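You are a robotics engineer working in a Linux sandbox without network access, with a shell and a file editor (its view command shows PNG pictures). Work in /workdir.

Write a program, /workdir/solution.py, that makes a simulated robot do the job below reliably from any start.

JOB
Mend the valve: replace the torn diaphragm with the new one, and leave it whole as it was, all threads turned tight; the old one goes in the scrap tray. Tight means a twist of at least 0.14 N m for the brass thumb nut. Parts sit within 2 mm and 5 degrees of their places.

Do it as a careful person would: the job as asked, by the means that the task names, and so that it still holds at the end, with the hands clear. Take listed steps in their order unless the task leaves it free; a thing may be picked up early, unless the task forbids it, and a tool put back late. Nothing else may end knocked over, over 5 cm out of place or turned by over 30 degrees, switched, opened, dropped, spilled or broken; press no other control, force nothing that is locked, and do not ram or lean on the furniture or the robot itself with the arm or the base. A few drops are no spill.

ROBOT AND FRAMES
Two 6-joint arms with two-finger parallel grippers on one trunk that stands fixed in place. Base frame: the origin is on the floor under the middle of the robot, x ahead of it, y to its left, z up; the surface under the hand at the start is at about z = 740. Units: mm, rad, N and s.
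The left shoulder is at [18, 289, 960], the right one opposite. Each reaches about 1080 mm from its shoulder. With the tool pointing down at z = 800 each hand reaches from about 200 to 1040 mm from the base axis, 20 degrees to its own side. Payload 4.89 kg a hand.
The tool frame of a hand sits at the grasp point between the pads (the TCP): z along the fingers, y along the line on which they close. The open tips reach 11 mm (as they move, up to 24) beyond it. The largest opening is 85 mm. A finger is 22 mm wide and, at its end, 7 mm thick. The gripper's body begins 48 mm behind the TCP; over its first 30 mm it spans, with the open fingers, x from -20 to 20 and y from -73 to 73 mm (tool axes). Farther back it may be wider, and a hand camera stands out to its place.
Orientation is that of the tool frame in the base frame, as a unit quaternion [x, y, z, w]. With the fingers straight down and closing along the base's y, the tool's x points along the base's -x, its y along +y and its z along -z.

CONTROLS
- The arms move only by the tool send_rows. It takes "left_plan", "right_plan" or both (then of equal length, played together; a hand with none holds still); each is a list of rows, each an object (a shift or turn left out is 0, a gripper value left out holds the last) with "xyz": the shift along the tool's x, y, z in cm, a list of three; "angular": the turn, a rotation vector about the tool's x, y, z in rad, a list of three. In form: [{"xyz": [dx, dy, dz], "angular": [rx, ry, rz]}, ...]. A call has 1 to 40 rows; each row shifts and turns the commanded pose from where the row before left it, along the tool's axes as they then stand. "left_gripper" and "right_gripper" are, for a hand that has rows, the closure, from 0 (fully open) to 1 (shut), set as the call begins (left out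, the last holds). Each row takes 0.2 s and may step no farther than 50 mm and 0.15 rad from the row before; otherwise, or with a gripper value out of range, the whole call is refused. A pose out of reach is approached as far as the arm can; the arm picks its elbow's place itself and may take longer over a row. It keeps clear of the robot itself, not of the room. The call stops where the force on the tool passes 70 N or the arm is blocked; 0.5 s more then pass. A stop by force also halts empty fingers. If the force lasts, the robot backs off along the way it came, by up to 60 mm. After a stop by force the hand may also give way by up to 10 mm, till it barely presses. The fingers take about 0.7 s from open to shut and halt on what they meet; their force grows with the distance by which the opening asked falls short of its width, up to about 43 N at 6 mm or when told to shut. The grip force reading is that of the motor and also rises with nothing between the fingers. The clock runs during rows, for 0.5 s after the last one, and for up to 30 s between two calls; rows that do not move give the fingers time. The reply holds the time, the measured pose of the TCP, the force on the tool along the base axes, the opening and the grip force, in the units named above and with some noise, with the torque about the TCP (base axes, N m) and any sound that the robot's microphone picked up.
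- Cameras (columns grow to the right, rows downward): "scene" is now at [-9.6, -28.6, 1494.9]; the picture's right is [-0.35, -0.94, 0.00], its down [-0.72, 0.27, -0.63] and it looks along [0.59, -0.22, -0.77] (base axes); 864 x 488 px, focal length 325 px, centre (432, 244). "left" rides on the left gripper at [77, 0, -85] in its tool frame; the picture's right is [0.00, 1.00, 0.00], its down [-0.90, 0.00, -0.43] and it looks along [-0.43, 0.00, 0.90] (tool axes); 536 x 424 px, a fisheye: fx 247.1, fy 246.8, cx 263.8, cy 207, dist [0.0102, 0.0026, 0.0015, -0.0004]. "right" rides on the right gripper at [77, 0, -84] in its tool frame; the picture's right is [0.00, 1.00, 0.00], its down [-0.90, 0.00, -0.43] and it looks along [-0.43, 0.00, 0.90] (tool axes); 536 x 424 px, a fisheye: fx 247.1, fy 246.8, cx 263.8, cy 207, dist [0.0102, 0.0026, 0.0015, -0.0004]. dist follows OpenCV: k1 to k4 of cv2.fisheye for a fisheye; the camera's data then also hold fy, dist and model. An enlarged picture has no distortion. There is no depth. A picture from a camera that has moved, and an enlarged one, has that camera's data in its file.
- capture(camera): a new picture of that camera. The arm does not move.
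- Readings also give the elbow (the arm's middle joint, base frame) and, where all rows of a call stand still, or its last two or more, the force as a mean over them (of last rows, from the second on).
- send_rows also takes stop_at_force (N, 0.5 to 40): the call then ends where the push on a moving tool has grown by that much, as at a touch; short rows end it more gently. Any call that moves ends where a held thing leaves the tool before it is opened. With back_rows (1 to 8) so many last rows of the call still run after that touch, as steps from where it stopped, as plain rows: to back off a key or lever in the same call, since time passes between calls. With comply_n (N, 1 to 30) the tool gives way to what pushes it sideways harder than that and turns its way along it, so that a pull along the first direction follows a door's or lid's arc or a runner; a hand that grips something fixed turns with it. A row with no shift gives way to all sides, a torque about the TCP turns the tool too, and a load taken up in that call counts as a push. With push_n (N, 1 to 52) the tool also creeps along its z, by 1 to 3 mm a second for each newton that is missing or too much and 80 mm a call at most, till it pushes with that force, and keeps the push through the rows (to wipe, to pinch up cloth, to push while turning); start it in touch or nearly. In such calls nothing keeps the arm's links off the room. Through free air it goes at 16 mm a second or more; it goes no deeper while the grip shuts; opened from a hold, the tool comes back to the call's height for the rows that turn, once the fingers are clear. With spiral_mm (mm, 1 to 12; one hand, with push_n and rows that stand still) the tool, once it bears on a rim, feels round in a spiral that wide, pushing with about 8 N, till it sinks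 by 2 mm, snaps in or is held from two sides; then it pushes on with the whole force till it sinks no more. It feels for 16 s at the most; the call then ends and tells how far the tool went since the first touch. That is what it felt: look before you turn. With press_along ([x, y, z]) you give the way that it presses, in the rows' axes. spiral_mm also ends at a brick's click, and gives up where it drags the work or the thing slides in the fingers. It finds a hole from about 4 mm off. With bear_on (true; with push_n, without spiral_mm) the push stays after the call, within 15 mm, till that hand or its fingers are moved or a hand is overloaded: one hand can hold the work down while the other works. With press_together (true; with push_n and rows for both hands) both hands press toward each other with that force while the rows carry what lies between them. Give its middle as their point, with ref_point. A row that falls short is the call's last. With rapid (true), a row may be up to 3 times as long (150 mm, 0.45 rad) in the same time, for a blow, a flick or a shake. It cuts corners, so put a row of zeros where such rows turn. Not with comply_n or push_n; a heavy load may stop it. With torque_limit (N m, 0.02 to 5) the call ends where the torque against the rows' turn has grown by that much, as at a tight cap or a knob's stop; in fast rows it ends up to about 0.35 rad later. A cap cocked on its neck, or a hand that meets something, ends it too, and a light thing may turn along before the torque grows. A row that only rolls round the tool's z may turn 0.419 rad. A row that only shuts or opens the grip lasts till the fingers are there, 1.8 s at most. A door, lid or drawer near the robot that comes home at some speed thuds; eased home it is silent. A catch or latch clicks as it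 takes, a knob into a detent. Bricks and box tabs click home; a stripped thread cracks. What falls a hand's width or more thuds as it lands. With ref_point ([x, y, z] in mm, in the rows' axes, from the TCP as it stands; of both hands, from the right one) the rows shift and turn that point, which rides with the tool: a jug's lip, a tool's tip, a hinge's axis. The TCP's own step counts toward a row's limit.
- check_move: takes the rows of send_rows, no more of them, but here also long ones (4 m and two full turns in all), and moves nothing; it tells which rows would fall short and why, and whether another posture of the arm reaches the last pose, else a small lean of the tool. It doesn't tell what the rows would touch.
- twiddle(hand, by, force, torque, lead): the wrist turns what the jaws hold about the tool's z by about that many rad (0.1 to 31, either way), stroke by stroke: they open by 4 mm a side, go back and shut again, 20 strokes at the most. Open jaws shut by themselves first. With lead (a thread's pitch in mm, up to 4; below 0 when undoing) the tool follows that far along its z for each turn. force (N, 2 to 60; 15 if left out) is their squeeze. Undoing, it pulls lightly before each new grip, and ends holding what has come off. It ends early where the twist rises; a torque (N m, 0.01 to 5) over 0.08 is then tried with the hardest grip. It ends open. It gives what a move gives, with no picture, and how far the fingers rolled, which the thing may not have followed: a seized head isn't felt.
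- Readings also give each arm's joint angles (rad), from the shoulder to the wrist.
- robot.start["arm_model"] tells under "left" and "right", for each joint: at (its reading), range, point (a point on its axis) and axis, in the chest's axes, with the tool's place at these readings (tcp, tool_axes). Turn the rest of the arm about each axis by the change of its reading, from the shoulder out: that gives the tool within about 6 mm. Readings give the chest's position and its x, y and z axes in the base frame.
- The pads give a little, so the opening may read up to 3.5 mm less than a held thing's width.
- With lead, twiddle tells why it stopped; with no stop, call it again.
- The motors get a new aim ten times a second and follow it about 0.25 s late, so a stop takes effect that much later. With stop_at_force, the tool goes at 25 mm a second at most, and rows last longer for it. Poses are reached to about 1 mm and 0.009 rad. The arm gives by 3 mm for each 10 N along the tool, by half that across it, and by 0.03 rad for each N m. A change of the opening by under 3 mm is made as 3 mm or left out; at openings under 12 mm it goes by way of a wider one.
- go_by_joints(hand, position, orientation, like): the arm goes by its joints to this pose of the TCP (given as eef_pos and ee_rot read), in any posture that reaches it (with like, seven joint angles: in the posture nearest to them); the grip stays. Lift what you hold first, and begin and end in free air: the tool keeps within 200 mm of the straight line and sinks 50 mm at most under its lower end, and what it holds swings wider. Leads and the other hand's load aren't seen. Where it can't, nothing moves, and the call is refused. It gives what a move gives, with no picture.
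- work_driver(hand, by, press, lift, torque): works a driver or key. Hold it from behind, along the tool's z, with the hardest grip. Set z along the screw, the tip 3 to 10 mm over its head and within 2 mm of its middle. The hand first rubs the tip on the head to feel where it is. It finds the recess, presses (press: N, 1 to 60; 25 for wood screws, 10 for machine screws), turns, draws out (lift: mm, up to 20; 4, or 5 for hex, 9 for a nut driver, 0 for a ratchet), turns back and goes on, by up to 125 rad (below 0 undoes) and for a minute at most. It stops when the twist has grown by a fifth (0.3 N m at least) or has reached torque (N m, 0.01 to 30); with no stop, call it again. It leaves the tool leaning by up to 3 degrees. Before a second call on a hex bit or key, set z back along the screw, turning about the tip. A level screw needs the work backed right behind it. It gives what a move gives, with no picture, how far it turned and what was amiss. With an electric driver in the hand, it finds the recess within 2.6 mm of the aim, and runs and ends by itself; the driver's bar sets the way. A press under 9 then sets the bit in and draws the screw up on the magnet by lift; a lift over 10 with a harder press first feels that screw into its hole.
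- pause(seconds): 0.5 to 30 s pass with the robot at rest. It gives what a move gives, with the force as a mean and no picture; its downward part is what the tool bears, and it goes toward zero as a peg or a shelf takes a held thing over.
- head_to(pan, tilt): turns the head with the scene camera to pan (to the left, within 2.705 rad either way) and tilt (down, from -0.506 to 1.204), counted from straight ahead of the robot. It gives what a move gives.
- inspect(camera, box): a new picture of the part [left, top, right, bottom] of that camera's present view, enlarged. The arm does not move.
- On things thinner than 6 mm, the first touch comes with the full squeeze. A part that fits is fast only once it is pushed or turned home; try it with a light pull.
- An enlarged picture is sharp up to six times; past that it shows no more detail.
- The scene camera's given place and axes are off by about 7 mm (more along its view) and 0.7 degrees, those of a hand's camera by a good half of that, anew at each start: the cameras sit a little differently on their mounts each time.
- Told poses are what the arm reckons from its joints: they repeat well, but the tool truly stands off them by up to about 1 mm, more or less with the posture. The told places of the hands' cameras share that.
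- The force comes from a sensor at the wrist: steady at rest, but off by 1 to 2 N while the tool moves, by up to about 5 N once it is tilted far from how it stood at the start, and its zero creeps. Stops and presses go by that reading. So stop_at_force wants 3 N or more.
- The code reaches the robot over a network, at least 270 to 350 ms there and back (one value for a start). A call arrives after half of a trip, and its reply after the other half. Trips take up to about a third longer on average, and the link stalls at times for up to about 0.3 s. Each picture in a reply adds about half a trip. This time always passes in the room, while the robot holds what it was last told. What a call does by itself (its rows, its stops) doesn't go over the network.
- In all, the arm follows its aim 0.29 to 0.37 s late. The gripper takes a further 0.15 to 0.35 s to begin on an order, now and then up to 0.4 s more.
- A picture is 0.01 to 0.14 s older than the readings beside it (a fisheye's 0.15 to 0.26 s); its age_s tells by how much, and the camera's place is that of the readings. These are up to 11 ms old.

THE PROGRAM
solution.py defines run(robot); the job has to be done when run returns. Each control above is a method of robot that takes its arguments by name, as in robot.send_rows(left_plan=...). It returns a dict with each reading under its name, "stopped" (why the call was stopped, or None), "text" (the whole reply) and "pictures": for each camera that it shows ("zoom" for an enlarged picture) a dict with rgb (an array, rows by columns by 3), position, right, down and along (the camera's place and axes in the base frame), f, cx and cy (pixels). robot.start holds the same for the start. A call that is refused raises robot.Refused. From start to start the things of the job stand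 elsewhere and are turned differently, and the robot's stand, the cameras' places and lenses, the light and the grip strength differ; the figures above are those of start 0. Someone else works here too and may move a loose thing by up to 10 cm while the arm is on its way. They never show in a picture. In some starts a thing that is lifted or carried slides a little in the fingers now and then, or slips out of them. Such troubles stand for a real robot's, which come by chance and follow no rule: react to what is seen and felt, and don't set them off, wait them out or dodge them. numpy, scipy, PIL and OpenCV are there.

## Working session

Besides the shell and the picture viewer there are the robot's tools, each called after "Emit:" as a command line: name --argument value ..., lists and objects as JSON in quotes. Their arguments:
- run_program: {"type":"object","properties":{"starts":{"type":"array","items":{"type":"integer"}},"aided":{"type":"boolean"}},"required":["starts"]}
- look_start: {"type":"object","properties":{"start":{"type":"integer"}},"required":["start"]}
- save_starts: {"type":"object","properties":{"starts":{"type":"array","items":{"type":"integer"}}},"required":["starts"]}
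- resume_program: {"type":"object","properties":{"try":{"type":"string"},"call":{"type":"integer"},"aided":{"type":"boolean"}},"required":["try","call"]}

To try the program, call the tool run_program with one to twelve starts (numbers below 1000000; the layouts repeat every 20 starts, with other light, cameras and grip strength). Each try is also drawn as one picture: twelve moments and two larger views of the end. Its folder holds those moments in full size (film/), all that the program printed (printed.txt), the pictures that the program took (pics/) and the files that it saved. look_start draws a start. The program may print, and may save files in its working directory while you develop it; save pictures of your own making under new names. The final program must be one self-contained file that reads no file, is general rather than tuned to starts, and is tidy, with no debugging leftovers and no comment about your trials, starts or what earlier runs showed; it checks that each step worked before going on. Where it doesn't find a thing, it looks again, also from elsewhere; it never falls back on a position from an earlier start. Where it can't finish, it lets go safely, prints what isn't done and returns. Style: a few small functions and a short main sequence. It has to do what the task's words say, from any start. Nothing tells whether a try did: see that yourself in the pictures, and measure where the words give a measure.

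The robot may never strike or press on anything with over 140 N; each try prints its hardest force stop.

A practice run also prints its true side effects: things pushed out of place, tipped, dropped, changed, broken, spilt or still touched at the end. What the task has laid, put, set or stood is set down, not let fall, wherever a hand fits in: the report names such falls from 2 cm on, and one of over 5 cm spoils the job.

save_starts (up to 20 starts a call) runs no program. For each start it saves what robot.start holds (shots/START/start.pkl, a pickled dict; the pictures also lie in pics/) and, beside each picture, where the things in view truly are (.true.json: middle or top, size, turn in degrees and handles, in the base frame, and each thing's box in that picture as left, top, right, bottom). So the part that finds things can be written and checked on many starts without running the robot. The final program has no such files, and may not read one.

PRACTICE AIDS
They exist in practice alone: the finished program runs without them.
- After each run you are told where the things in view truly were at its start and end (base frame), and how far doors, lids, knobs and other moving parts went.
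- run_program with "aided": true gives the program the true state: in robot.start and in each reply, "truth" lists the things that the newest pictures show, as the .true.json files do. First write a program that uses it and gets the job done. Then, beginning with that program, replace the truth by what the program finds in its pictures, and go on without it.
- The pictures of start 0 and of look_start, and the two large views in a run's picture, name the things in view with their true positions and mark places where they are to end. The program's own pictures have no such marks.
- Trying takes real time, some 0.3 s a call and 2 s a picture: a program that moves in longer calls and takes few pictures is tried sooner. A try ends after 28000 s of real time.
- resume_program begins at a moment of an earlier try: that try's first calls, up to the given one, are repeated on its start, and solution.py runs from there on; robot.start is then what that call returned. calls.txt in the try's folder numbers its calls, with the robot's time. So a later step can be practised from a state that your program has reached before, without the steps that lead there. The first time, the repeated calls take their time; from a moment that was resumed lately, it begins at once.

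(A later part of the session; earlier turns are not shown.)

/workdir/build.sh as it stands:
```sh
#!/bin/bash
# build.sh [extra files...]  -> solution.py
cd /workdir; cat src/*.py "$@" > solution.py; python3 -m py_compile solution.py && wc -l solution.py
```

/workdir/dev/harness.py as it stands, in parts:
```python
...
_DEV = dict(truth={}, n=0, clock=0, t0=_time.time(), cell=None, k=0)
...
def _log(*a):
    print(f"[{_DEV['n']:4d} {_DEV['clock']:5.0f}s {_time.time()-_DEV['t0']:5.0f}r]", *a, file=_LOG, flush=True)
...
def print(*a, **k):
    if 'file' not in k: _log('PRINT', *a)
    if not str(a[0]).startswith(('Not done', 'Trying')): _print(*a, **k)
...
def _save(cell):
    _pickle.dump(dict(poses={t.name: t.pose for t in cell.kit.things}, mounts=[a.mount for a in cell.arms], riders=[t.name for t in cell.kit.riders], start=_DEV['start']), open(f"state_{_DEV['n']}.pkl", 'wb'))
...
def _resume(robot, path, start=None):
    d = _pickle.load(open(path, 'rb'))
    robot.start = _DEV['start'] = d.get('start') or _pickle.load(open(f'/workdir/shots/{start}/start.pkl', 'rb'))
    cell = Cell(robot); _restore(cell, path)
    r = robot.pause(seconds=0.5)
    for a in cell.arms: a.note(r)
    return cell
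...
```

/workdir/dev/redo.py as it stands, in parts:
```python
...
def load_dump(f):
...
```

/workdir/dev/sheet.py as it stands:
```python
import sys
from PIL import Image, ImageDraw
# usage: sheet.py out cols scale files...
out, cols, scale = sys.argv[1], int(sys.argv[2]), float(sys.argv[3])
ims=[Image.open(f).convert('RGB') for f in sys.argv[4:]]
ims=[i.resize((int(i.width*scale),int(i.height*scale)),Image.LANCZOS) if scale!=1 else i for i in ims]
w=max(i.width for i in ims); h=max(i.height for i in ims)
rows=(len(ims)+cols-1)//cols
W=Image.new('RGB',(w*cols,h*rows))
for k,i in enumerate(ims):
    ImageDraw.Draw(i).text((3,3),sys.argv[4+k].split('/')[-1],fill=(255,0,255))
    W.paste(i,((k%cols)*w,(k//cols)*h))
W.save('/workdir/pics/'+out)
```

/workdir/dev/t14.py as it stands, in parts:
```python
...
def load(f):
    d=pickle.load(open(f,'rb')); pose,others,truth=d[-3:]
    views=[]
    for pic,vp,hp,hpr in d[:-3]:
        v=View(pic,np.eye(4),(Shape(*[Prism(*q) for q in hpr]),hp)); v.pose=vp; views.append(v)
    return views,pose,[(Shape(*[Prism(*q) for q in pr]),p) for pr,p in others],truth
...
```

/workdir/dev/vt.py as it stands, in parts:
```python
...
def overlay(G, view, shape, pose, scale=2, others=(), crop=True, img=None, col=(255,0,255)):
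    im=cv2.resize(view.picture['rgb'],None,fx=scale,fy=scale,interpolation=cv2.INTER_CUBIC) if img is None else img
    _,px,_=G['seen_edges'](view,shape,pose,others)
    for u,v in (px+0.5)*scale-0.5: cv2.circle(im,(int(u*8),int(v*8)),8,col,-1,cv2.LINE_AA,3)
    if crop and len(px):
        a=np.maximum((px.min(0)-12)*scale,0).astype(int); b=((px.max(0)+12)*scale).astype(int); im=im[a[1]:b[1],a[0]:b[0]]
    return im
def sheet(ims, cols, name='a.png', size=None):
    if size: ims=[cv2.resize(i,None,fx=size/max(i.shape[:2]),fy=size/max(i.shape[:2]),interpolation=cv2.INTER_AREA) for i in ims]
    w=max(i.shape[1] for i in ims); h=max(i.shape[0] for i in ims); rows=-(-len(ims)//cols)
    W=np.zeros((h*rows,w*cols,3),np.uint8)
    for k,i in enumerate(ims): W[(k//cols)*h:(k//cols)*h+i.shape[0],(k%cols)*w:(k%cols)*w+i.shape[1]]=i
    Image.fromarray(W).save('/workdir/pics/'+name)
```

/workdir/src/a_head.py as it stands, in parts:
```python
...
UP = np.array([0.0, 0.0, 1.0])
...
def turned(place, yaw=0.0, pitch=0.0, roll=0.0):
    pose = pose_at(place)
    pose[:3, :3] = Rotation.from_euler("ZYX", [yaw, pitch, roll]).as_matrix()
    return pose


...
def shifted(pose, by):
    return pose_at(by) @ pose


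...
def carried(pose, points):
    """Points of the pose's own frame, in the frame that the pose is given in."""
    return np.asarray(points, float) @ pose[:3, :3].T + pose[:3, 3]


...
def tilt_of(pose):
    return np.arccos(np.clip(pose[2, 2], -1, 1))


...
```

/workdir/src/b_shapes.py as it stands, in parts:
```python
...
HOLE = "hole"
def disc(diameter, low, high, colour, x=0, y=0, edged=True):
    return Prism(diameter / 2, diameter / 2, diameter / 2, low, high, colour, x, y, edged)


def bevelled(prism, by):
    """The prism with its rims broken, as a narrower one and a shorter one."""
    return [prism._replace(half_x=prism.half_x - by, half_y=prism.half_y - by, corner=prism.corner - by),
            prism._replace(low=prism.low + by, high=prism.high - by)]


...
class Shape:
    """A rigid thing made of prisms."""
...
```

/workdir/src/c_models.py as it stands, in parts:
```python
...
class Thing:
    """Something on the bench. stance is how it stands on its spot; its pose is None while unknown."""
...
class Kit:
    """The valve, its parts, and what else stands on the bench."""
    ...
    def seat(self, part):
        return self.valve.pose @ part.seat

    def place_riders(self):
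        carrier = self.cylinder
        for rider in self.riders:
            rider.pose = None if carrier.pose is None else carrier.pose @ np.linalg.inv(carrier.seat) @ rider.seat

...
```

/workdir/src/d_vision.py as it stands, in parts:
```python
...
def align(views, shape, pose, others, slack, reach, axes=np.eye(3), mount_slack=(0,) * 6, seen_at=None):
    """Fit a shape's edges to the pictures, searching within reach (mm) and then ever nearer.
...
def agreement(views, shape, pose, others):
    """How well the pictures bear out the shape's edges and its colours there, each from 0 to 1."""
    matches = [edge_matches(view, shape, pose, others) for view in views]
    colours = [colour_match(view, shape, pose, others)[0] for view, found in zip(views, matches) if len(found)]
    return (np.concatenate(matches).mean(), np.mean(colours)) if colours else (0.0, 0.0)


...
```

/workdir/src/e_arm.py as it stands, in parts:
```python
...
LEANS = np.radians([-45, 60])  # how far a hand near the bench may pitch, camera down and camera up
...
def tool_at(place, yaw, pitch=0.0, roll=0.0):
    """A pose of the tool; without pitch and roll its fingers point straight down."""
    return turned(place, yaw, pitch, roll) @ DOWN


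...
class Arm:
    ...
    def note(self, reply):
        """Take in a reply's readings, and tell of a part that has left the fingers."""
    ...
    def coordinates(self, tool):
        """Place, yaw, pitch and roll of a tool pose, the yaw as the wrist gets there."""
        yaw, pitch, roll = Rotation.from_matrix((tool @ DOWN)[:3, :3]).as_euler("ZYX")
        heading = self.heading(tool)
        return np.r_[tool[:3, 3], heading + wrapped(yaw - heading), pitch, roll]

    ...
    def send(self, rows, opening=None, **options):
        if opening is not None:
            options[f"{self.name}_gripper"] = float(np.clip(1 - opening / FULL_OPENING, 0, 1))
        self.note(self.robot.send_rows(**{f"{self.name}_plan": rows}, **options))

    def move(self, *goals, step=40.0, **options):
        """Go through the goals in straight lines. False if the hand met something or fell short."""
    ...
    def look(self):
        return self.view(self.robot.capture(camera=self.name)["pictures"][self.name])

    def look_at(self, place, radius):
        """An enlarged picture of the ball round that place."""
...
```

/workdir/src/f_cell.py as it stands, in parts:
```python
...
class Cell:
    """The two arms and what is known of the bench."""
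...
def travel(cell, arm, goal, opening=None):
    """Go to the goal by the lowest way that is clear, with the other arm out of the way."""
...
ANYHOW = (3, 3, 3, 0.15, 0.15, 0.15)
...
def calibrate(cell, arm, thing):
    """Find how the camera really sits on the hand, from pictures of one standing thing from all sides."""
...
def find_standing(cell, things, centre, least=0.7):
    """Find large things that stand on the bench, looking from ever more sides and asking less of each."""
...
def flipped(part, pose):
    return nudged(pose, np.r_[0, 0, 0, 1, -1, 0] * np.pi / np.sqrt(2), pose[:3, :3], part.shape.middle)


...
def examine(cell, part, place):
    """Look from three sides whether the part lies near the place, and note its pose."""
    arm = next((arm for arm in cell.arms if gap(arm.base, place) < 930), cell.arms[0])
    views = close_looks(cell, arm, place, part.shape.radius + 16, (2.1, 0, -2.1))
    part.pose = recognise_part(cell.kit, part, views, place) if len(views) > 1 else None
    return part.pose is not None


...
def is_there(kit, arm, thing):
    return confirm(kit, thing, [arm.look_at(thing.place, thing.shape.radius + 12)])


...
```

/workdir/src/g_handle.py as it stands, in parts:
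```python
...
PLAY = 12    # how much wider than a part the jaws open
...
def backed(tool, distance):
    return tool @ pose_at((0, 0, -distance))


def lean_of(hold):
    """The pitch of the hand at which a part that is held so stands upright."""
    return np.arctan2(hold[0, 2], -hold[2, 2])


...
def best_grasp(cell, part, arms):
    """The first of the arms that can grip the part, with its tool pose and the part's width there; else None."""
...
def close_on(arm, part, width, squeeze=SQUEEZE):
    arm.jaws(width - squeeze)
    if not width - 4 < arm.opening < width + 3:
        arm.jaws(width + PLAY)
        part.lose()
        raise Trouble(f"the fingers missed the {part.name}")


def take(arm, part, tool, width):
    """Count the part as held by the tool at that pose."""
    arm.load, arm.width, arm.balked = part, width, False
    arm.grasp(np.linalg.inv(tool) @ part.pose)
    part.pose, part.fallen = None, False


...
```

```bash
cd /workdir && grep "=====" runs/036_start189/log.txt | cut -c1-80; ls runs/036_start189/state_*; cat > dev/s_x.py <<'EOF'
def _tr(*names):
    for t in _DEV['truth']:
        if any(n in t['name'] for n in names): _log('    truth', t['name'], t.get('centre'), 'tilt', t.get('tilt'))
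def _scenario(robot):
    import glob
    cell = _resume(robot, _STATE)
    kit, arm = cell.kit, cell.arms[0]
    kit.place_riders(); kit.riders = []
    arm, tool, width = best_grasp(cell, kit.sleeve, cell.arms)
    travel(cell, arm, backed(tool, 55), width + PLAY)
    arm.look(); _tr('sleeve', 'piston')
    arm.move(tool, step=5, stop_at_force=8)
    close_on(arm, kit.sleeve, width)
    for k in range(8):
        arm.send([{"xyz": [0, 0, -0.3 if k < 4 else -0.8]}] + [{}] * 3)
        f = arm.force; arm.look(); _log('F', f); _tr('sleeve', 'piston')
EOF
```

```text
[ 138   307s   433r] ===== take_off front thumb nut at [600.34  29.23 747.24] ti
[ 203   442s   602r] ===== take_off back thumb nut at [600.39  88.9  747.24] til
[ 224   478s   652r] ===== take_off cover at [660.64 -90.9  749.99] tilt 0.0 yaw
[ 245   516s   709r] ===== take_off air cylinder at [559.67 -45.79 754.74] tilt 
[ 253   529s   723r] ===== look_into air cylinder at [559.67 -45.79 754.74] tilt
[ 253   529s   723r] ===== take_off piston at [559.66 -51.29 762.74] tilt 0.0 ya
[ 274   567s   765r] ===== take_off guide plate at [580.17 168.84 745.74] tilt 0
[ 295   603s   815r] ===== take_off thrust pad at [540.04  49.43 746.74] tilt 0.
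[ 316   646s   866r] ===== throw_away torn diaphragm at [ 769.93 -247.5   750.85
[ 342   696s   919r] ===== put_in new diaphragm at [719.89  49.03 813.08] tilt 1
[ 391   792s  1044r] ===== put_in thrust pad at [719.91  48.29 816.9 ] tilt 0.6 
[ 418   841s  1098r] ===== put_in guide plate at [719.8   48.75 816.1 ] tilt 0.2
[ 603  1322s  1935r] ===== put_in air cylinder at [720.61  54.57 836.84] tilt 0.
runs/036_start189/state_138.pkl
runs/036_start189/state_203.pkl
runs/036_start189/state_224.pkl
runs/036_start189/state_245.pkl
runs/036_start189/state_253.pkl
runs/036_start189/state_274.pkl
runs/036_start189/state_295.pkl
runs/036_start189/state_316.pkl
runs/036_start189/state_342.pkl
runs/036_start189/state_391.pkl
runs/036_start189/state_418.pkl
runs/036_start189/state_603.pkl
```

```bash
cd /workdir && echo "_STATE='/workdir/runs/036_start189/state_224.pkl'" >> dev/s_x.py && ./build.sh dev/harness.py dev/s_x.py; sed -n '222,226p' runs/036_start189/calls.txt
```

```text
1694 solution.py
222 478.1 s send_rows
223 478.5 s capture
224 479.1 s inspect
225 481.4 s send_rows
226 485.2 s send_rows
```

Emit:
resume_program --try "036_start189" --call 224 --aided true

```text
start 189: the program ran to its end; ended at 510 s after 23 calls; force stops 0; side effects: dv sleeve is still touched; picture: runs/039_start189/film.png
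truly, at the start (base frame, mm): new diaphragm middle [672.0, 185.0, 747.0], turned -120.0 degrees; guide plate middle [720.0, 50.0, 816.0], turned -90.0 degrees; air cylinder middle [720.0, 44.0, 837.0], turned -90.0 degrees; valve cover middle [720.0, 50.0, 862.0], turned -90.0 degrees; brass thumb nut middle [701.0, 69.0, 879.0], turned -90.0 degrees; brass thumb nut middle [739.0, 31.0, 879.0], turned -90.0 degrees; scrap top [770.0, -250.0, 744.0], turned -90.0 degrees; scrap tray middle [770.0, -250.0, 757.0], turned -90.0 degrees
truly, at the end (base frame, mm): new diaphragm middle [672.0, 185.0, 747.0], turned -120.0 degrees; guide plate middle [720.0, 50.0, 816.0], turned -90.0 degrees; air cylinder middle [720.0, 44.0, 837.0], turned -90.0 degrees; valve piston middle [720.0, 50.0, 845.0], turned -90.0 degrees; stroke sleeve middle [720.0, 50.0, 896.0], turned -90.0 degrees; valve cover middle [661.0, -90.0, 750.0], turned -90.0 degrees; brass thumb nut middle [601.0, 89.0, 747.0], turned -117.0 degrees; brass thumb nut middle [600.0, 30.0, 747.0], turned -78.0 degrees; scrap top [770.0, -250.0, 744.0], turned -90.0 degrees; leaflet middle [958.0, 169.0, 873.0], turned -96.0 degrees; scrap tray middle [770.0, -250.0, 757.0], turned -90.0 degrees
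```

```bash
cd /workdir && ls runs/037_start189/ov_0{06,07,08,09,10,12,13,14}* && python3 dev/sheet.py a.png 4 0.6 runs/037_start189/ov_0{06,07,08,09,10,12,13,14}*; python3 - <<'EOF'
import pickle,glob
for f in sorted(glob.glob('/workdir/runs/037_start189/dump_*.pkl'))[:6]:
    d=pickle.load(open(f,'rb'))
    print(f,[(t['name'],t['centre'],t.get('tilt')) for t in d[-1] if 'sleeve' in t['name'] or 'piston' in t['name'] and 'centre' in t])
EOF
```

```text
runs/037_start189/ov_006_39_rec_stroke_sleeve.jpg
runs/037_start189/ov_007_39_rec_stroke_sleeve.jpg
runs/037_start189/ov_008_39_rec_stroke_sleeve.jpg
runs/037_start189/ov_009_43_conf_stroke_sleeve.jpg
runs/037_start189/ov_010_63_hold_stroke_sleeve.jpg
runs/037_start189/ov_012_98_rec_stroke_sleeve.jpg
runs/037_start189/ov_013_98_rec_stroke_sleeve.jpg
runs/037_start189/ov_014_98_rec_stroke_sleeve.jpg
/workdir/runs/037_start189/dump_002.pkl [('valve piston', [627.0, 214.0, 756.0], 90), ('stroke sleeve', [619.0, 217.0, 756.0], 90)]
/workdir/runs/037_start189/dump_005.pkl [('valve piston', [627.0, 214.0, 756.0], 90), ('stroke sleeve', [619.0, 217.0, 756.0], 90)]
/workdir/runs/037_start189/dump_008.pkl [('valve piston', [627.0, 214.0, 756.0], 90), ('stroke sleeve', [619.0, 217.0, 756.0], 90)]
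/workdir/runs/037_start189/dump_014.pkl [('valve piston', [662.0, -166.0, 761.0], 0), ('stroke sleeve', [661.0, -166.0, 769.0], 1)]
/workdir/runs/037_start189/dump_020.pkl [('valve piston', [599.0, -148.0, 761.0], 0), ('stroke sleeve', [598.0, -148.0, 769.0], 1)]
/workdir/runs/037_start189/dump_026.pkl [('valve piston', [519.0, -69.0, 761.0], 0), ('stroke sleeve', [518.0, -69.0, 769.0], 1)]
```

View /workdir/pics/a.png

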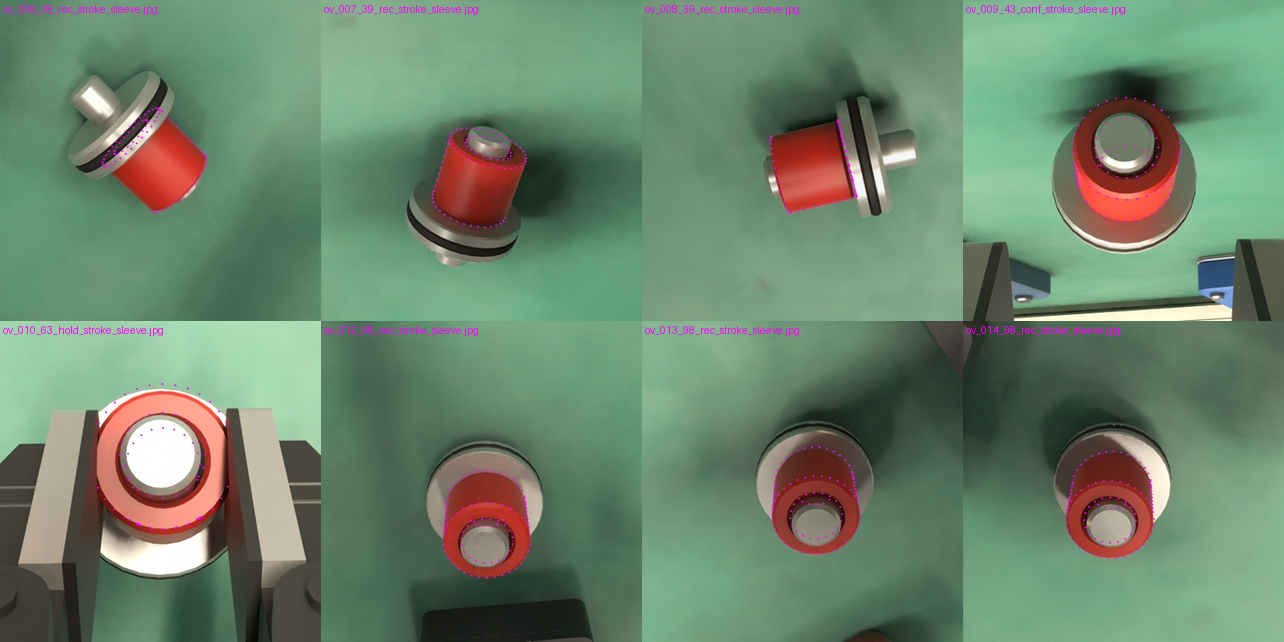

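```bash
cd /workdir && python3 - <<'EOF'
import re
L=[l.split() for l in open('runs/038_start1002/calls.txt')]
s=''.join({'send_rows':'s','capture':'c','inspect':'i'}[l[3]] for l in L)
for k in range(440,825,55): print(k+1, s[k:k+55], L[k][1])
EOF
ls runs/038_start1002/pics | grep zoom.png | sed -n '62,90p' | tr '\n' ' '; cat runs/038_start1002/pics/884_zoom.json
```

```text
441 issscisssssssscisscisscisscsscsscisscisscisscisssssscci 907.5
496 ssssssscisscisscisscisssssscissssssssscisscisscisscissc 1068.7
551 isscisscisscisscissscisscisscisscissscisscisscissscsscs 1197.6
606 scisscisscisscissscisscisscisscissscisscisscisscissscis 1325.0
661 scisscisscissscisscisscisscissscisscisscisscissscisscis 1443.6
716 scisscissscisscisscisscissscisscisscisscissscisscisscis 1565.4
771 scissscisscisscisscissscisscisscisscissscisscisscisscis 1690.7
524_zoom.png 528_zoom.png 532_zoom.png 536_zoom.png 546_zoom.png 555_zoom.png 559_zoom.png 563_zoom.png 568_zoom.png 576_zoom.png 587_zoom.png 591_zoom.png 595_zoom.png 600_zoom.png 604_zoom.png 608_zoom.png 612_zoom.png 616_zoom.png 620_zoom.png 625_zoom.png 630_zoom.png 634_zoom.png 638_zoom.png 643_zoom.png 647_zoom.png 651_zoom.png 663_zoom.png 667_zoom.png 671_zoom.png {"position": [397.7, -45.3, 900.8], "right": [0.19, -0.9818, -0.0002], "down": [-0.8119, -0.157, -0.5622], "along": [0.5519, 0.107, -0.8269], "f": 1436.1, "cx": 284.8, "cy": 286.3, "age_s": 0.182}
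```

Emit:
save_starts --starts '[1002]'

```text
shots/1002: start.pkl, pics/000_scene.true.json, pics/000_right.true.json, pics/000_left.true.json
```

```bash
cd /workdir && cat > dev/s_x.py <<'EOF'
def _tr(*names):
    for t in _DEV['truth']:
        if any(n in t['name'] for n in names): _log('    truth', t['name'], t.get('centre'), 'tilt', t.get('tilt'))
def _scenario(robot):
    robot.start = _DEV['start'] = _pickle.load(open('/workdir/shots/1002/start.pkl', 'rb'))
    cell = Cell(robot); kit = cell.kit
    r = robot.pause(seconds=0.5)
    for a in cell.arms: a.note(r)
    prisms = list(kit.valve.shape.solids)
    for part in [kit.guide, kit.cylinder]:
        x, y, z = part.seat[:3, 3]
        prisms += [p._replace(x=p.x + x, y=p.y + y, low=p.low + z, high=p.high + z) for p in part.shape.solids]
    prisms.append(disc(34, 92, 112, HOLE))
    whole = Thing('valve', 'slate', *prisms); whole.pose = turned((620, -50, 740))
    kit.valve.pose = whole.pose; kit.riders = []
    calibrate(cell, cell.arms[0], whole)
    kit.valve.pose = whole.pose
    for p in (kit.new, kit.pad, kit.guide, kit.cylinder): p.pose = kit.seat(p)
    find_standing(cell, [kit.leaflet, kit.tray, kit.rest], kit.valve.place)
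    _tr('')
    for p, at in ((kit.cover, (539, -170, 750)), (kit.nuts[0], (556, 119, 750)), (kit.nuts[1], (436, -80, 747))):
        p.last_pose = turned(at); examine(cell, p, np.array(at, float))
    kit.riders = [kit.piston, kit.sleeve]
    _save(cell)
    kit.riders = []
    kit.piston.pose = kit.sleeve.pose = None
    examine(cell, kit.sleeve, np.array([500., -25, 752]))
    examine(cell, kit.piston, np.array([487., -28, 755]))
    sleeve = kit.sleeve
    if sleeve.pose[0, 2] < 0: sleeve.pose = flipped(sleeve, sleeve.pose)
    arm, tool, width = best_grasp(cell, kit.sleeve, cell.arms)
    travel(cell, arm, backed(tool, 55), width + PLAY)
    is_there(kit, arm, sleeve); _tr('sleeve', 'piston')
    arm.move(tool, step=5, stop_at_force=8)
    close_on(arm, kit.sleeve, width); take(arm, sleeve, arm.pose, width)
    arm.move(shifted(arm.pose, 25 * UP), step=5)
    arm.look_at(carried(arm.pose @ arm.hold, (0, 0, 0)), 40); _tr('sleeve', 'piston')
    c = arm.coordinates(arm.pose); lean = np.clip(lean_of(arm.hold), *LEANS)
    mid = carried(arm.pose @ arm.hold, sleeve.shape.middle)
    for pitch in np.linspace(c[4], lean, 6)[1:]:
        t = tool_at((0, 0, 0), c[3], pitch); t = shifted(t, mid + 10 * UP - carried(t @ arm.hold, sleeve.shape.middle))
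        arm.move(t, step=5)
        arm.look_at(carried(arm.pose @ arm.hold, (0, 0, 0)), 40); _tr('sleeve', 'piston')
EOF
./build.sh dev/harness.py dev/s_x.py
```

```text
1720 solution.py
```

Emit:
resume_program --try "038_start1002" --call 539 --aided true

```text
start 1002: the program ran to its end; ended at 1426 s after 112 calls; force stops 0; side effects: dv sleeve is still touched; picture: runs/041_start1002/film.png
truly, at the start (base frame, mm): new diaphragm middle [530.0, 147.0, 747.0], turned 53.0 degrees; guide plate middle [620.0, -50.0, 816.0], turned -90.0 degrees; air cylinder middle [620.0, -56.0, 837.0], turned -90.0 degrees; valve cover middle [620.0, -50.0, 862.0], turned -90.0 degrees; brass thumb nut middle [601.0, -31.0, 879.0], turned -90.0 degrees; brass thumb nut middle [639.0, -69.0, 879.0], turned -90.0 degrees; scrap top [670.0, -350.0, 744.0], turned -90.0 degrees
truly, at the end (base frame, mm): guide plate middle [620.0, -50.0, 816.0], turned -89.0 degrees; air cylinder middle [621.0, -56.0, 837.0], turned -90.0 degrees; valve piston middle [494.0, -27.0, 773.0], turned -149.0 degrees; stroke sleeve middle [498.0, -26.0, 786.0], turned -127.0 degrees; valve cover middle [539.0, -170.0, 750.0], turned -90.0 degrees; brass thumb nut middle [556.0, 119.0, 750.0], turned 31.0 degrees; brass thumb nut middle [436.0, -80.0, 747.0], turned -96.0 degrees; torn diaphragm middle [670.0, -352.0, 751.0], turned -91.0 degrees; scrap top [670.0, -350.0, 744.0], turned -90.0 degrees; scrap tray middle [670.0, -350.0, 757.0], turned -90.0 degrees; leaflet middle [909.0, 29.0, 873.0], turned -93.0 degrees
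```

```bash
cd /workdir; sed -E 's/ +/ /g; s/ [0-9]+s [0-9]+r\]/]/' runs/041_start1002/log.txt | cut -c1-200; ls runs/041_start1002 runs/041_start1002/pics | tr '\n' ' ' | cut -c1-2500
```

```text
[ 21] calibrate left [621.19 -50.75 740.74] 0.02 [ 3.46 -1.55 -1.42] agree [0.79 0.85] ov5
[ 27] standing leaflet 2 at [890.99 33.32 872.75] tilt 60.0 yaw -3.4 | err [-18.01 4.32 -0.25] tilt 0 yaw -93.0 agree [0.88 0.89] ov7
[ 27] standing scrap tray 2 at [ 669.96 -347.07 757.5 ] tilt 0.0 yaw 1.1 agree [0.76 0.74] ov9
[ 27] standing piston rest 2 at [710.6 120.4 746. ] tilt 0.0 yaw 0.1 agree [0.97 0.98] ov11
[ 27] truth new diaphragm [620.0, -50.0, 814.0] tilt 0
[ 27] truth brass thrust pad [620.0, -50.0, 817.0] tilt 0
[ 27] truth guide plate [620.0, -50.0, 816.0] tilt 0
[ 27] truth air cylinder [621.0, -56.0, 837.0] tilt 0
[ 27] truth valve piston [487.0, -28.0, 755.0] tilt 104
[ 27] truth stroke sleeve [500.0, -25.0, 752.0] tilt 99
[ 27] truth valve cover [539.0, -170.0, 750.0] tilt 0
[ 27] truth brass thumb nut [556.0, 119.0, 750.0] tilt 90
[ 27] truth brass thumb nut [436.0, -80.0, 747.0] tilt 0
[ 27] truth torn diaphragm [670.0, -352.0, 751.0] tilt 0
[ 27] truth scrap None tilt None
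[ 27] truth leaflet [909.0, 29.0, 873.0] tilt 0
[ 39] recognise cover [ 539. -170. 750.] at [ 539.95 -169.9 750.92] tilt 0.2 yaw -0.2 | err [0.95 0.1 0.92] tilt 0 yaw -90.0 agree [0.96 0.99] ov14
[ 52] recognise front thumb nut [556. 119. 750.] at [557.34 118.77 750.74] tilt 90.4 yaw 101.5 | err [ 1.34 -0.23 0.74] tilt 90 yaw 31.0 agree [0.94 0.79] ov17
[ 64] recognise back thumb nut [436. -80. 747.] at [436.82 -80.65 748.28] tilt 0.2 yaw -11.3 | err [ 0.82 -0.65 1.28] tilt 0 yaw -96.0 agree [0.99 1. ] ov20
[ 76] recognise stroke sleeve [500. -25. 752.] at [501.53 -25.34 752.02] tilt 89.7 yaw -79.6 | err [ 1.53 -0.34 0.02] tilt 99 yaw -66.0 agree [0.68 0.42] ov23
[ 88] recognise piston [487. -28. 755.] at [487.34 -28.03 755.4 ] tilt 102.8 yaw 0.7 | err [ 0.34 -0.03 0.4 ] tilt 104 yaw -31.0 agree [0.71 0.55] ov26
[ 88] grasp stroke sleeve left [510.7 -18.53 772.72] [-179.35 -24.09 16.47] 22
[ 92] confirm stroke sleeve 1 at [499.28 -26.15 752.02] tilt 90.3 yaw 10.9 | err [-0.72 -1.15 0.02] tilt 99 yaw -66.0 True agree [0.76 0.96] ov27
[ 92] truth valve piston [487.0, -28.0, 755.0] tilt 104
[ 92] truth stroke sleeve [500.0, -25.0, 752.0] tilt 99
[ 94] take stroke sleeve [-1.28 0. 24.66] lean 64.1 o 22.0
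[ 97] truth valve piston [486.0, -27.0, 780.0] tilt 103
[ 97] truth stroke sleeve [499.0, -26.0, 777.0] tilt 99
[ 100] truth valve piston [485.0, -27.0, 787.0] tilt 85
[ 100] truth stroke sleeve [499.0, -26.0, 788.0] tilt 80
[ 103] truth valve piston [485.0, -27.0, 781.0] tilt 68
[ 103] truth stroke sleeve [498.0, -26.0, 787.0] tilt 63
[ 106] truth valve piston [488.0, -27.0, 778.0] tilt 51
[ 106] truth stroke sleeve [499.0, -27.0, 787.0] tilt 46
[ 109] truth valve piston [490.0, -27.0, 775.0] tilt 34
[ 109] truth stroke sleeve [498.0, -26.0, 787.0] tilt 29
[ 112] truth valve piston [494.0, -27.0, 773.0] tilt 18
[ 112] truth stroke sleeve [498.0, -26.0, 786.0] tilt 13
[ 112] end
runs/041_start1002: calls.txt dump_007.pkl dump_009.pkl dump_011.pkl dump_014.pkl dump_017.pkl dump_020.pkl dump_023.pkl dump_026.pkl film film.png log.txt ov_001_21_calib.jpg ov_002_21_calib.jpg ov_003_21_calib.jpg ov_004_21_calib.jpg ov_005_21_calib.jpg ov_006_27_leaflet.jpg ov_007_27_leaflet.jpg ov_008_27_scrap_tray.jpg ov_009_27_scrap_tray.jpg ov_010_27_piston_rest.jpg ov_011_27_piston_rest.jpg ov_012_39_rec_cover.jpg ov_013_39_rec_cover.jpg ov_014_39_rec_cover.jpg ov_015_52_rec_front_thumb_nut.jpg ov_016_52_rec_front_thumb_nut.jpg ov_017_52_rec_front_thumb_nut.jpg ov_018_64_rec_back_thumb_nut.jpg ov_019_64_rec_back_thumb_nut.jpg ov_020_64_rec_back_thumb_nut.jpg ov_021_76_rec_stroke_sleeve.jpg ov_022_76_rec_stroke_sleeve.jpg ov_023_76_rec_stroke_sleeve.jpg ov_024_88_rec_piston.jpg ov_025_88_rec_piston.jpg ov_026_88_rec_piston.jpg ov_027_92_conf_stroke_sleeve.jpg pics printed.txt solution.py state_64.pkl  runs/041_start1002/pics: 592_zoom.json 592_zoom.png 596_left.json 596_left.png 597_zoom.json 597_zoom.png 600_left.json 600_left.png 601_zoom.json 601_zoom.png 605_left.json 605_left.png 606_zoom.json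 606_zoom.png 609_left.json 609_left.png 610_zoom.json 610_zoom.png 613_left.json 613_left.png 614_zoom.json 614_zoom.png 617_left.json 617_left.png 620_left.json 620_left.png 623_left.json 623_left.png 624_zoom.json 624_zoom.png 627_left.json 627_left.png 628_zoom.json 628_zoom.png 631_left.json 631_left.png 632_zoom.json 632_zoom.png 637_left.json 637_left.png 638_zoom.json 638_zoom.png 641_left.json 641_left.png 642_zoom.json 642_zoom.png 645_left.json 645_left.png 646_zoom.json 646_zoom.png 649_left.json 649_left.png 650_zoom.json 650_zoom.png 653_left.json 653_left.png 654_zoom.json 654_zoom.png 657_left.json 657_left.png 658_zoom.json 658_zoom.png 662_left.json 662_left.png 663_zoom.json 663_zoom.png 666_left.json 666_left.png 667_zoom.json 667_zoom.png 670_left.json 670_left.png 671_zoom.json 671_zoom.png 674_left.json 674_left.png 675_zoom.json 675_zoom.png 678_left.json 678_left.png 679_zoom.json 679_zoom.png 682_left.json 682_left.png 683_zoom.json 683_zoom.png 686_left.json 686_left.png 687_zoom.json 687_zoom.png 691_left.json 691_left.png 692_zoom.json 692_zoom.png 694_left.json 694_left.png 695_zoom.json 695_zoom.png 697_left.json 697_left.png 698_zoom.json 698_zoom.png 701_left.json 701_left.png 702_zoom.json 702_zoom.png 704_left.json 704_left.png 705_zoom.json 705_zoom.png 707_left.json 707_left.png 708_zoom.json 708_zoom.png 
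```

```bash
cd /workdir && sed -E 's/ +/ /g; s/ [0-9]+s [0-9]+r\]/]/' runs/039_start189/log.txt | cut -c1-120 | tr '\n' ';' | sed 's/truth //g'; P=runs/041_start1002; python3 dev/sheet.py a.png 4 0.55 $P/ov_021* $P/ov_022* $P/ov_023* $P/ov_027* $P/ov_024* $P/ov_025* $P/ov_026* $P/pics/692_zoom.png $P/pics/698_zoom.png $P/pics/702_zoom.png $P/pics/705_zoom.png $P/pics/708_zoom.png
```

```text
[ 1] grasp stroke sleeve left [720.12 49.41 877.58] [-15. 0. 0.] 22;[ 5] valve piston [720.0, 50.0, 845.0] tilt 0;[ 5] stroke sleeve [720.0, 50.0, 852.0] tilt 0;[ 9] F [-1.1 -0.77 -0.6 ];[ 9] valve piston [720.0, 50.0, 845.0] tilt 0;[ 9] stroke sleeve [720.0, 50.0, 855.0] tilt 0;[ 11] F [-1.2 -0.82 -0.61];[ 11] valve piston [720.0, 50.0, 845.0] tilt 0;[ 11] stroke sleeve [720.0, 50.0, 858.0] tilt 0;[ 13] F [-0.69 -0.89 -0.91];[ 13] valve piston [720.0, 50.0, 845.0] tilt 0;[ 13] stroke sleeve [720.0, 50.0, 861.0] tilt 0;[ 15] F [-0.65 -0.82 -1.02];[ 15] valve piston [720.0, 50.0, 845.0] tilt 0;[ 15] stroke sleeve [720.0, 50.0, 864.0] tilt 0;[ 17] F [-0.37 -0.73 -0.92];[ 17] valve piston [720.0, 50.0, 845.0] tilt 0;[ 17] stroke sleeve [720.0, 50.0, 873.0] tilt 0;[ 19] F [-0.81 -0.64 -1.24];[ 19] valve piston [720.0, 50.0, 845.0] tilt 0;[ 19] stroke sleeve [720.0, 50.0, 881.0] tilt 0;[ 21] F [-0.88 -0.52 -1.26];[ 21] valve piston [720.0, 50.0, 845.0] tilt 0;[ 21] stroke sleeve [720.0, 50.0, 888.0] tilt 0;[ 23] F [-0.7 -0.19 -0.81];[ 23] valve piston [720.0, 50.0, 845.0] tilt 0;[ 23] stroke sleeve [720.0, 50.0, 896.0] tilt 0;[ 23] end;
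```

View /workdir/pics/a.png

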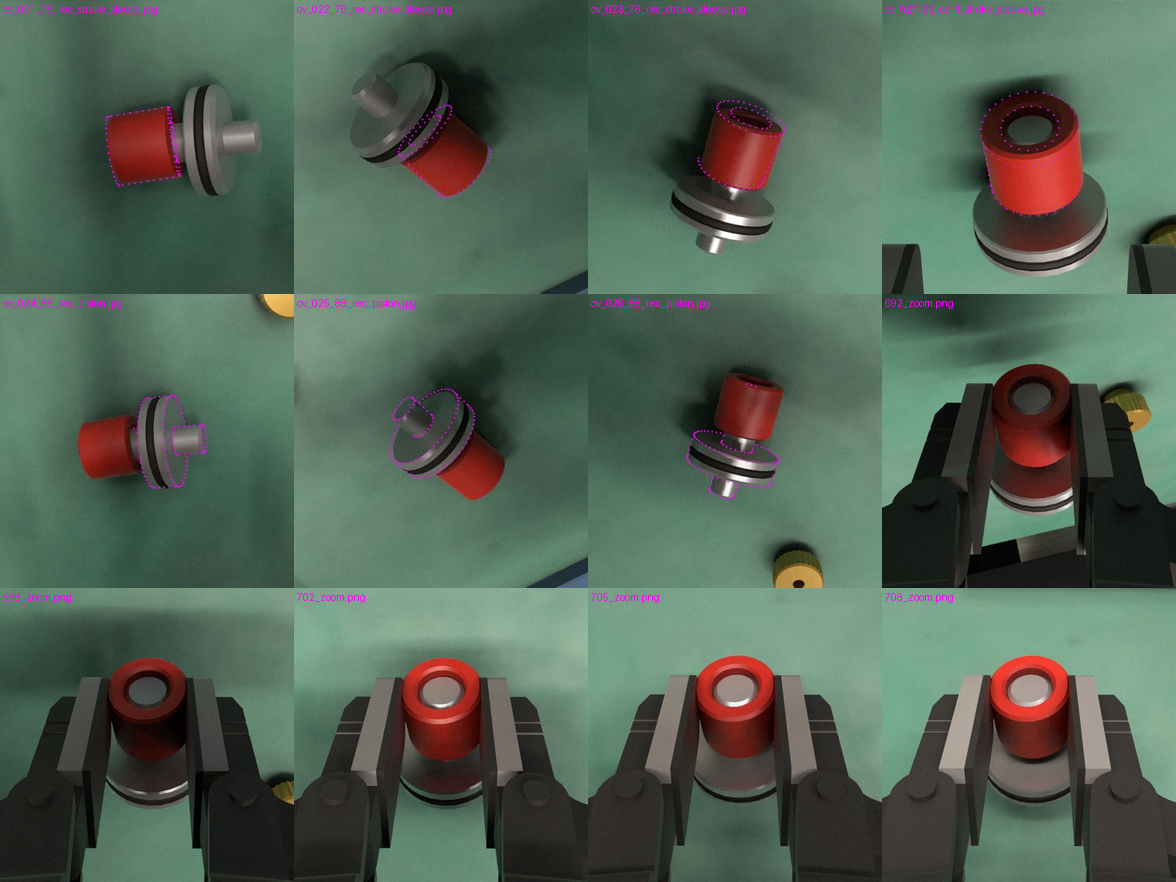

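```bash
cd /workdir/dev && cat vt.py | head -40; cat > pair1.py <<'EOF'
from redo import *
kit=Kit()
def truth_of(truth,n): return [(t['centre'],t.get('tilt')) for t in truth if n in t['name'] and 'centre' in t]
pist={'old':kit.piston.shape,
 'bev':Shape(disc(10,1,10,'grey'),disc(8,0,1,'grey'),*bevelled(disc(33,10,19,'grey'),1),disc(12,19,41,'grey'),disc(10,41,42,'grey')),
 'ring':Shape(disc(10,0,10,'grey'),*bevelled(disc(33,10,19,'grey'),1),disc(33.4,13.2,15.8,'dark'),disc(12,19,42,'grey')),
 'ring2':Shape(*bevelled(disc(10,0,11,'grey'),.9),*bevelled(disc(33,10,19,'grey'),.9),disc(33.4,13.2,15.8,'dark'),*bevelled(disc(12,18,42,'grey'),.9)),
 'ring3':Shape(disc(10,0.5,10,'grey'),disc(32.4,10.5,18.5,'grey'),disc(33.4,13.2,15.8,'dark'),disc(12,19,41.5,'grey')),
}
slv={'old':kit.sleeve.shape,'bev':Shape(*bevelled(disc(22,0,19,'red'),.9),disc(13,0,19,HOLE)),'bev2':Shape(*bevelled(disc(22,0,19,'red'),.7),disc(14.4,0,19,HOLE))}
views,pose,others,truth,kind,name=load_dump('/workdir/runs/041_start1002/dump_026.pkl')
ims=[]
sp=[p for s,p in others if s.prisms==kit.sleeve.shape.prisms][0]
rest=[(s,p) for s,p in others if s.prisms!=kit.sleeve.shape.prisms]
for k,sh in pist.items():
    p=align(views,sh,pose,others,ANYHOW,1.0)[0]
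    print('piston',k,np.array(agreement(views,sh,p,others)),carried(p,(0,0,21)),np.degrees(tilt_of(p)))
    if k=='ring2': ims+=[overlay(G,v,sh,p,1,others) for v in views]; pp=p
for k,sh in slv.items():
    o=rest+[(pist['ring2'],pp)]
    p=align(views,sh,sp,o,ANYHOW,2.0)[0]
    print('sleeve',k,np.array(agreement(views,sh,p,o)),carried(p,(0,0,9.5)),np.degrees(tilt_of(p)))
    if k=='bev2': ims+=[overlay(G,v,sh,p,1,o) for v in views]
print(truth_of(truth,'piston'),truth_of(truth,'sleeve'))
sheet(ims,3,size=530)
EOF
python3 pair1.py
```

```text
import sys, json, pickle, time
import numpy as np, cv2
from PIL import Image
np.set_printoptions(precision=2, suppress=True, linewidth=200)
import glob
def load_src(*names):
    g={}
    src=''.join(open(f).read() for f in sorted(glob.glob('/workdir/src/*.py')) if not names or f.split('/')[-1][0] in names)
    exec(compile(src,'src','exec'),g); return g
def load_pic(path):
    d=json.load(open(path.replace('.png','.json')))
    for k in ('position','right','down','along'): d[k]=np.array(d[k],float)
    d['rgb']=np.array(Image.open(path).convert('RGB')); return d
def overlay(G, view, shape, pose, scale=2, others=(), crop=True, img=None, col=(255,0,255)):
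    im=cv2.resize(view.picture['rgb'],None,fx=scale,fy=scale,interpolation=cv2.INTER_CUBIC) if img is None else img
    _,px,_=G['seen_edges'](view,shape,pose,others)
    for u,v in (px+0.5)*scale-0.5: cv2.circle(im,(int(u*8),int(v*8)),8,col,-1,cv2.LINE_AA,3)
    if crop and len(px):
        a=np.maximum((px.min(0)-12)*scale,0).astype(int); b=((px.max(0)+12)*scale).astype(int); im=im[a[1]:b[1],a[0]:b[0]]
    return im
def sheet(ims, cols, name='a.png', size=None):
    if size: ims=[cv2.resize(i,None,fx=size/max(i.shape[:2]),fy=size/max(i.shape[:2]),interpolation=cv2.INTER_AREA) for i in ims]
    w=max(i.shape[1] for i in ims); h=max(i.shape[0] for i in ims); rows=-(-len(ims)//cols)
    W=np.zeros((h*rows,w*cols,3),np.uint8)
    for k,i in enumerate(ims): W[(k//cols)*h:(k//cols)*h+i.shape[0],(k%cols)*w:(k%cols)*w+i.shape[1]]=i
    Image.fromarray(W).save('/workdir/pics/'+name)
piston old [0.73 0.54] [487.34 -28.03 755.39] 102.73286580528205
piston bev [0.75 0.6 ] [487.53 -27.9  755.71] 103.41494940349328
piston ring [0.77 0.64] [487.54 -27.86 755.66] 103.28585368668935
piston ring2 [0.84 0.65] [487.53 -27.88 755.66] 103.34908560296131
piston ring3 [0.78 0.72] [487.69 -27.86 755.67] 102.61953835019938
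sleeve old [0.81 0.53] [500.92 -25.77 752.03] 85.82793950891995
sleeve bev [0.89 0.58] [500.86 -25.65 752.65] 81.44871615319236
sleeve bev2 [0.92 0.65] [500.83 -25.65 752.6 ] 81.2482496811486
[([487.0, -28.0, 755.0], 104)] [([500.0, -25.0, 752.0], 99)]
```

View /workdir/pics/a.png

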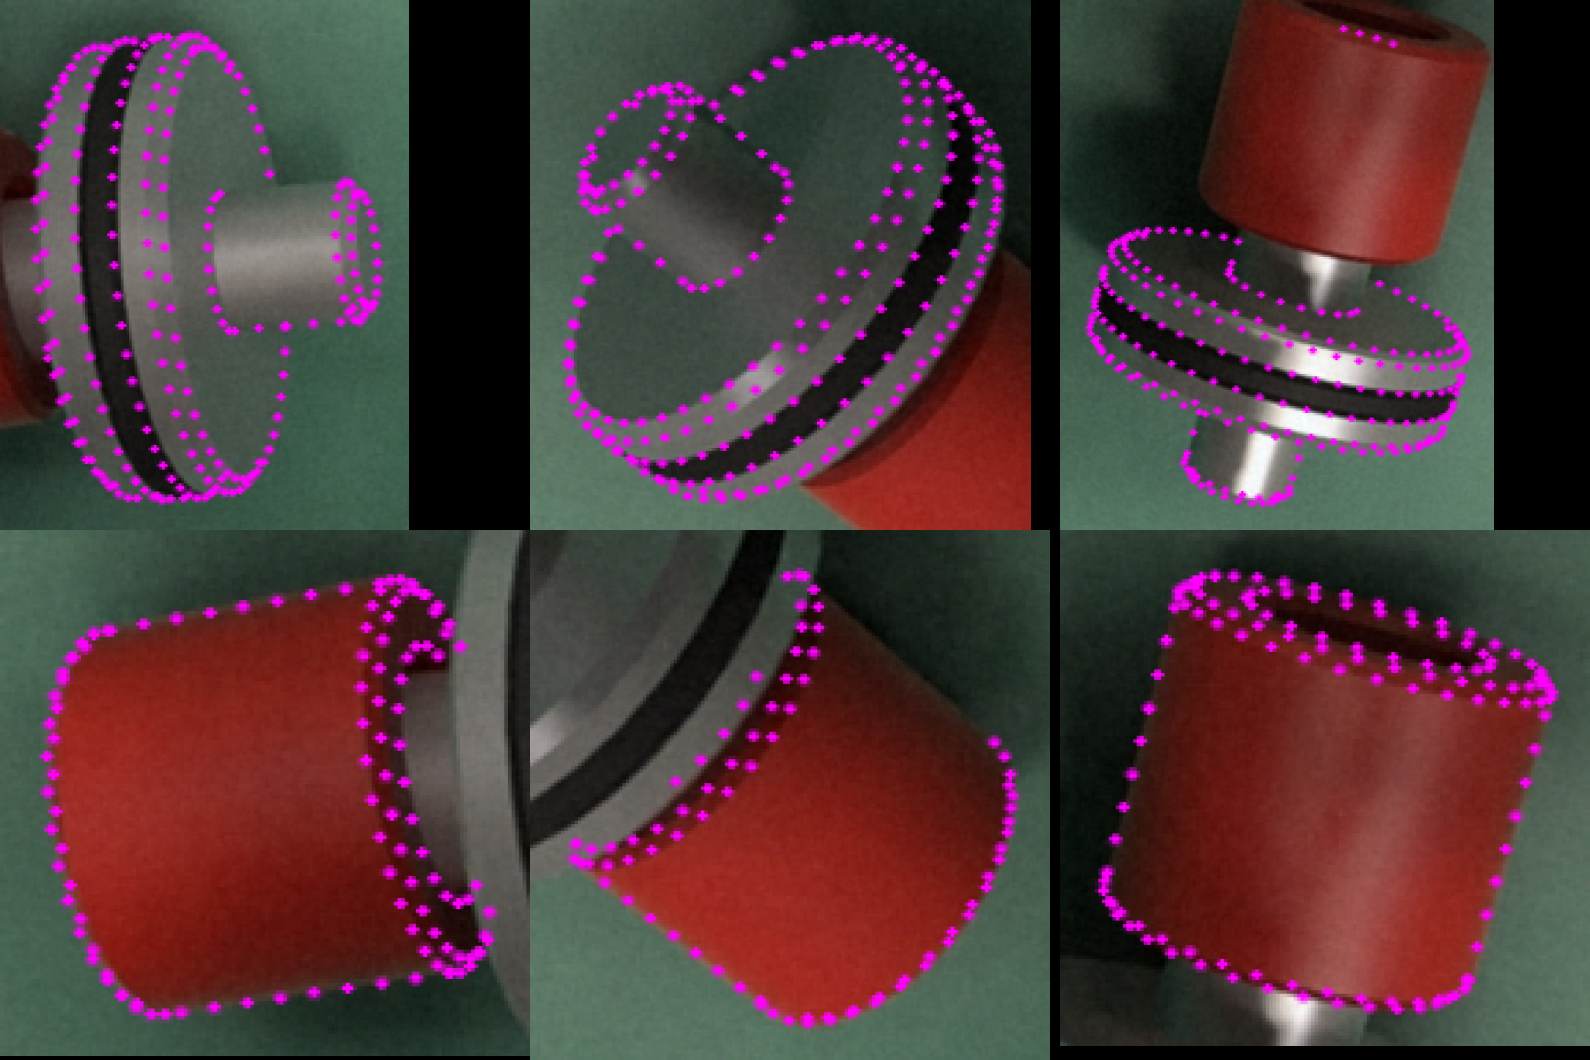

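```bash
cd /workdir/dev && cat sub.py; cp -r ../src src_v1; cat ../runs/03[2-6]_start*/log.txt | grep -B1 -h "inserted" | grep "lower" | sed -E 's/.*lower ([a-z ]+) (-?[0-9.]+) xy.*/\1|\2/' | awk -F'|' '{n[$1]++; if(!($1 in m)||$2<m[$1])m[$1]=$2} END{for(k in n)print k,n[k],m[k]}'
```

```text
def sub(f,a,b,n=1):
    f='/workdir/'+f
    s=open(f).read(); assert a in s,(f,a); open(f,'w').write(s.replace(a,b) if n==0 else s.replace(a,b,n))
def cut(f,a,b,new):
    f='/workdir/'+f; s=open(f).read(); i=s.index(a); j=s.index(b,i); open(f,'w').write(s[:i]+new+s[j:])
stroke sleeve 1 -2.39
thrust pad 56 -1.33
piston 1 -1.10
air cylinder 57 -0.46
back thumb nut 55 -1.81
front thumb nut 55 -1.81
new diaphragm 53 -1.54
guide plate 38 -0.81
cover 54 -0.99
```

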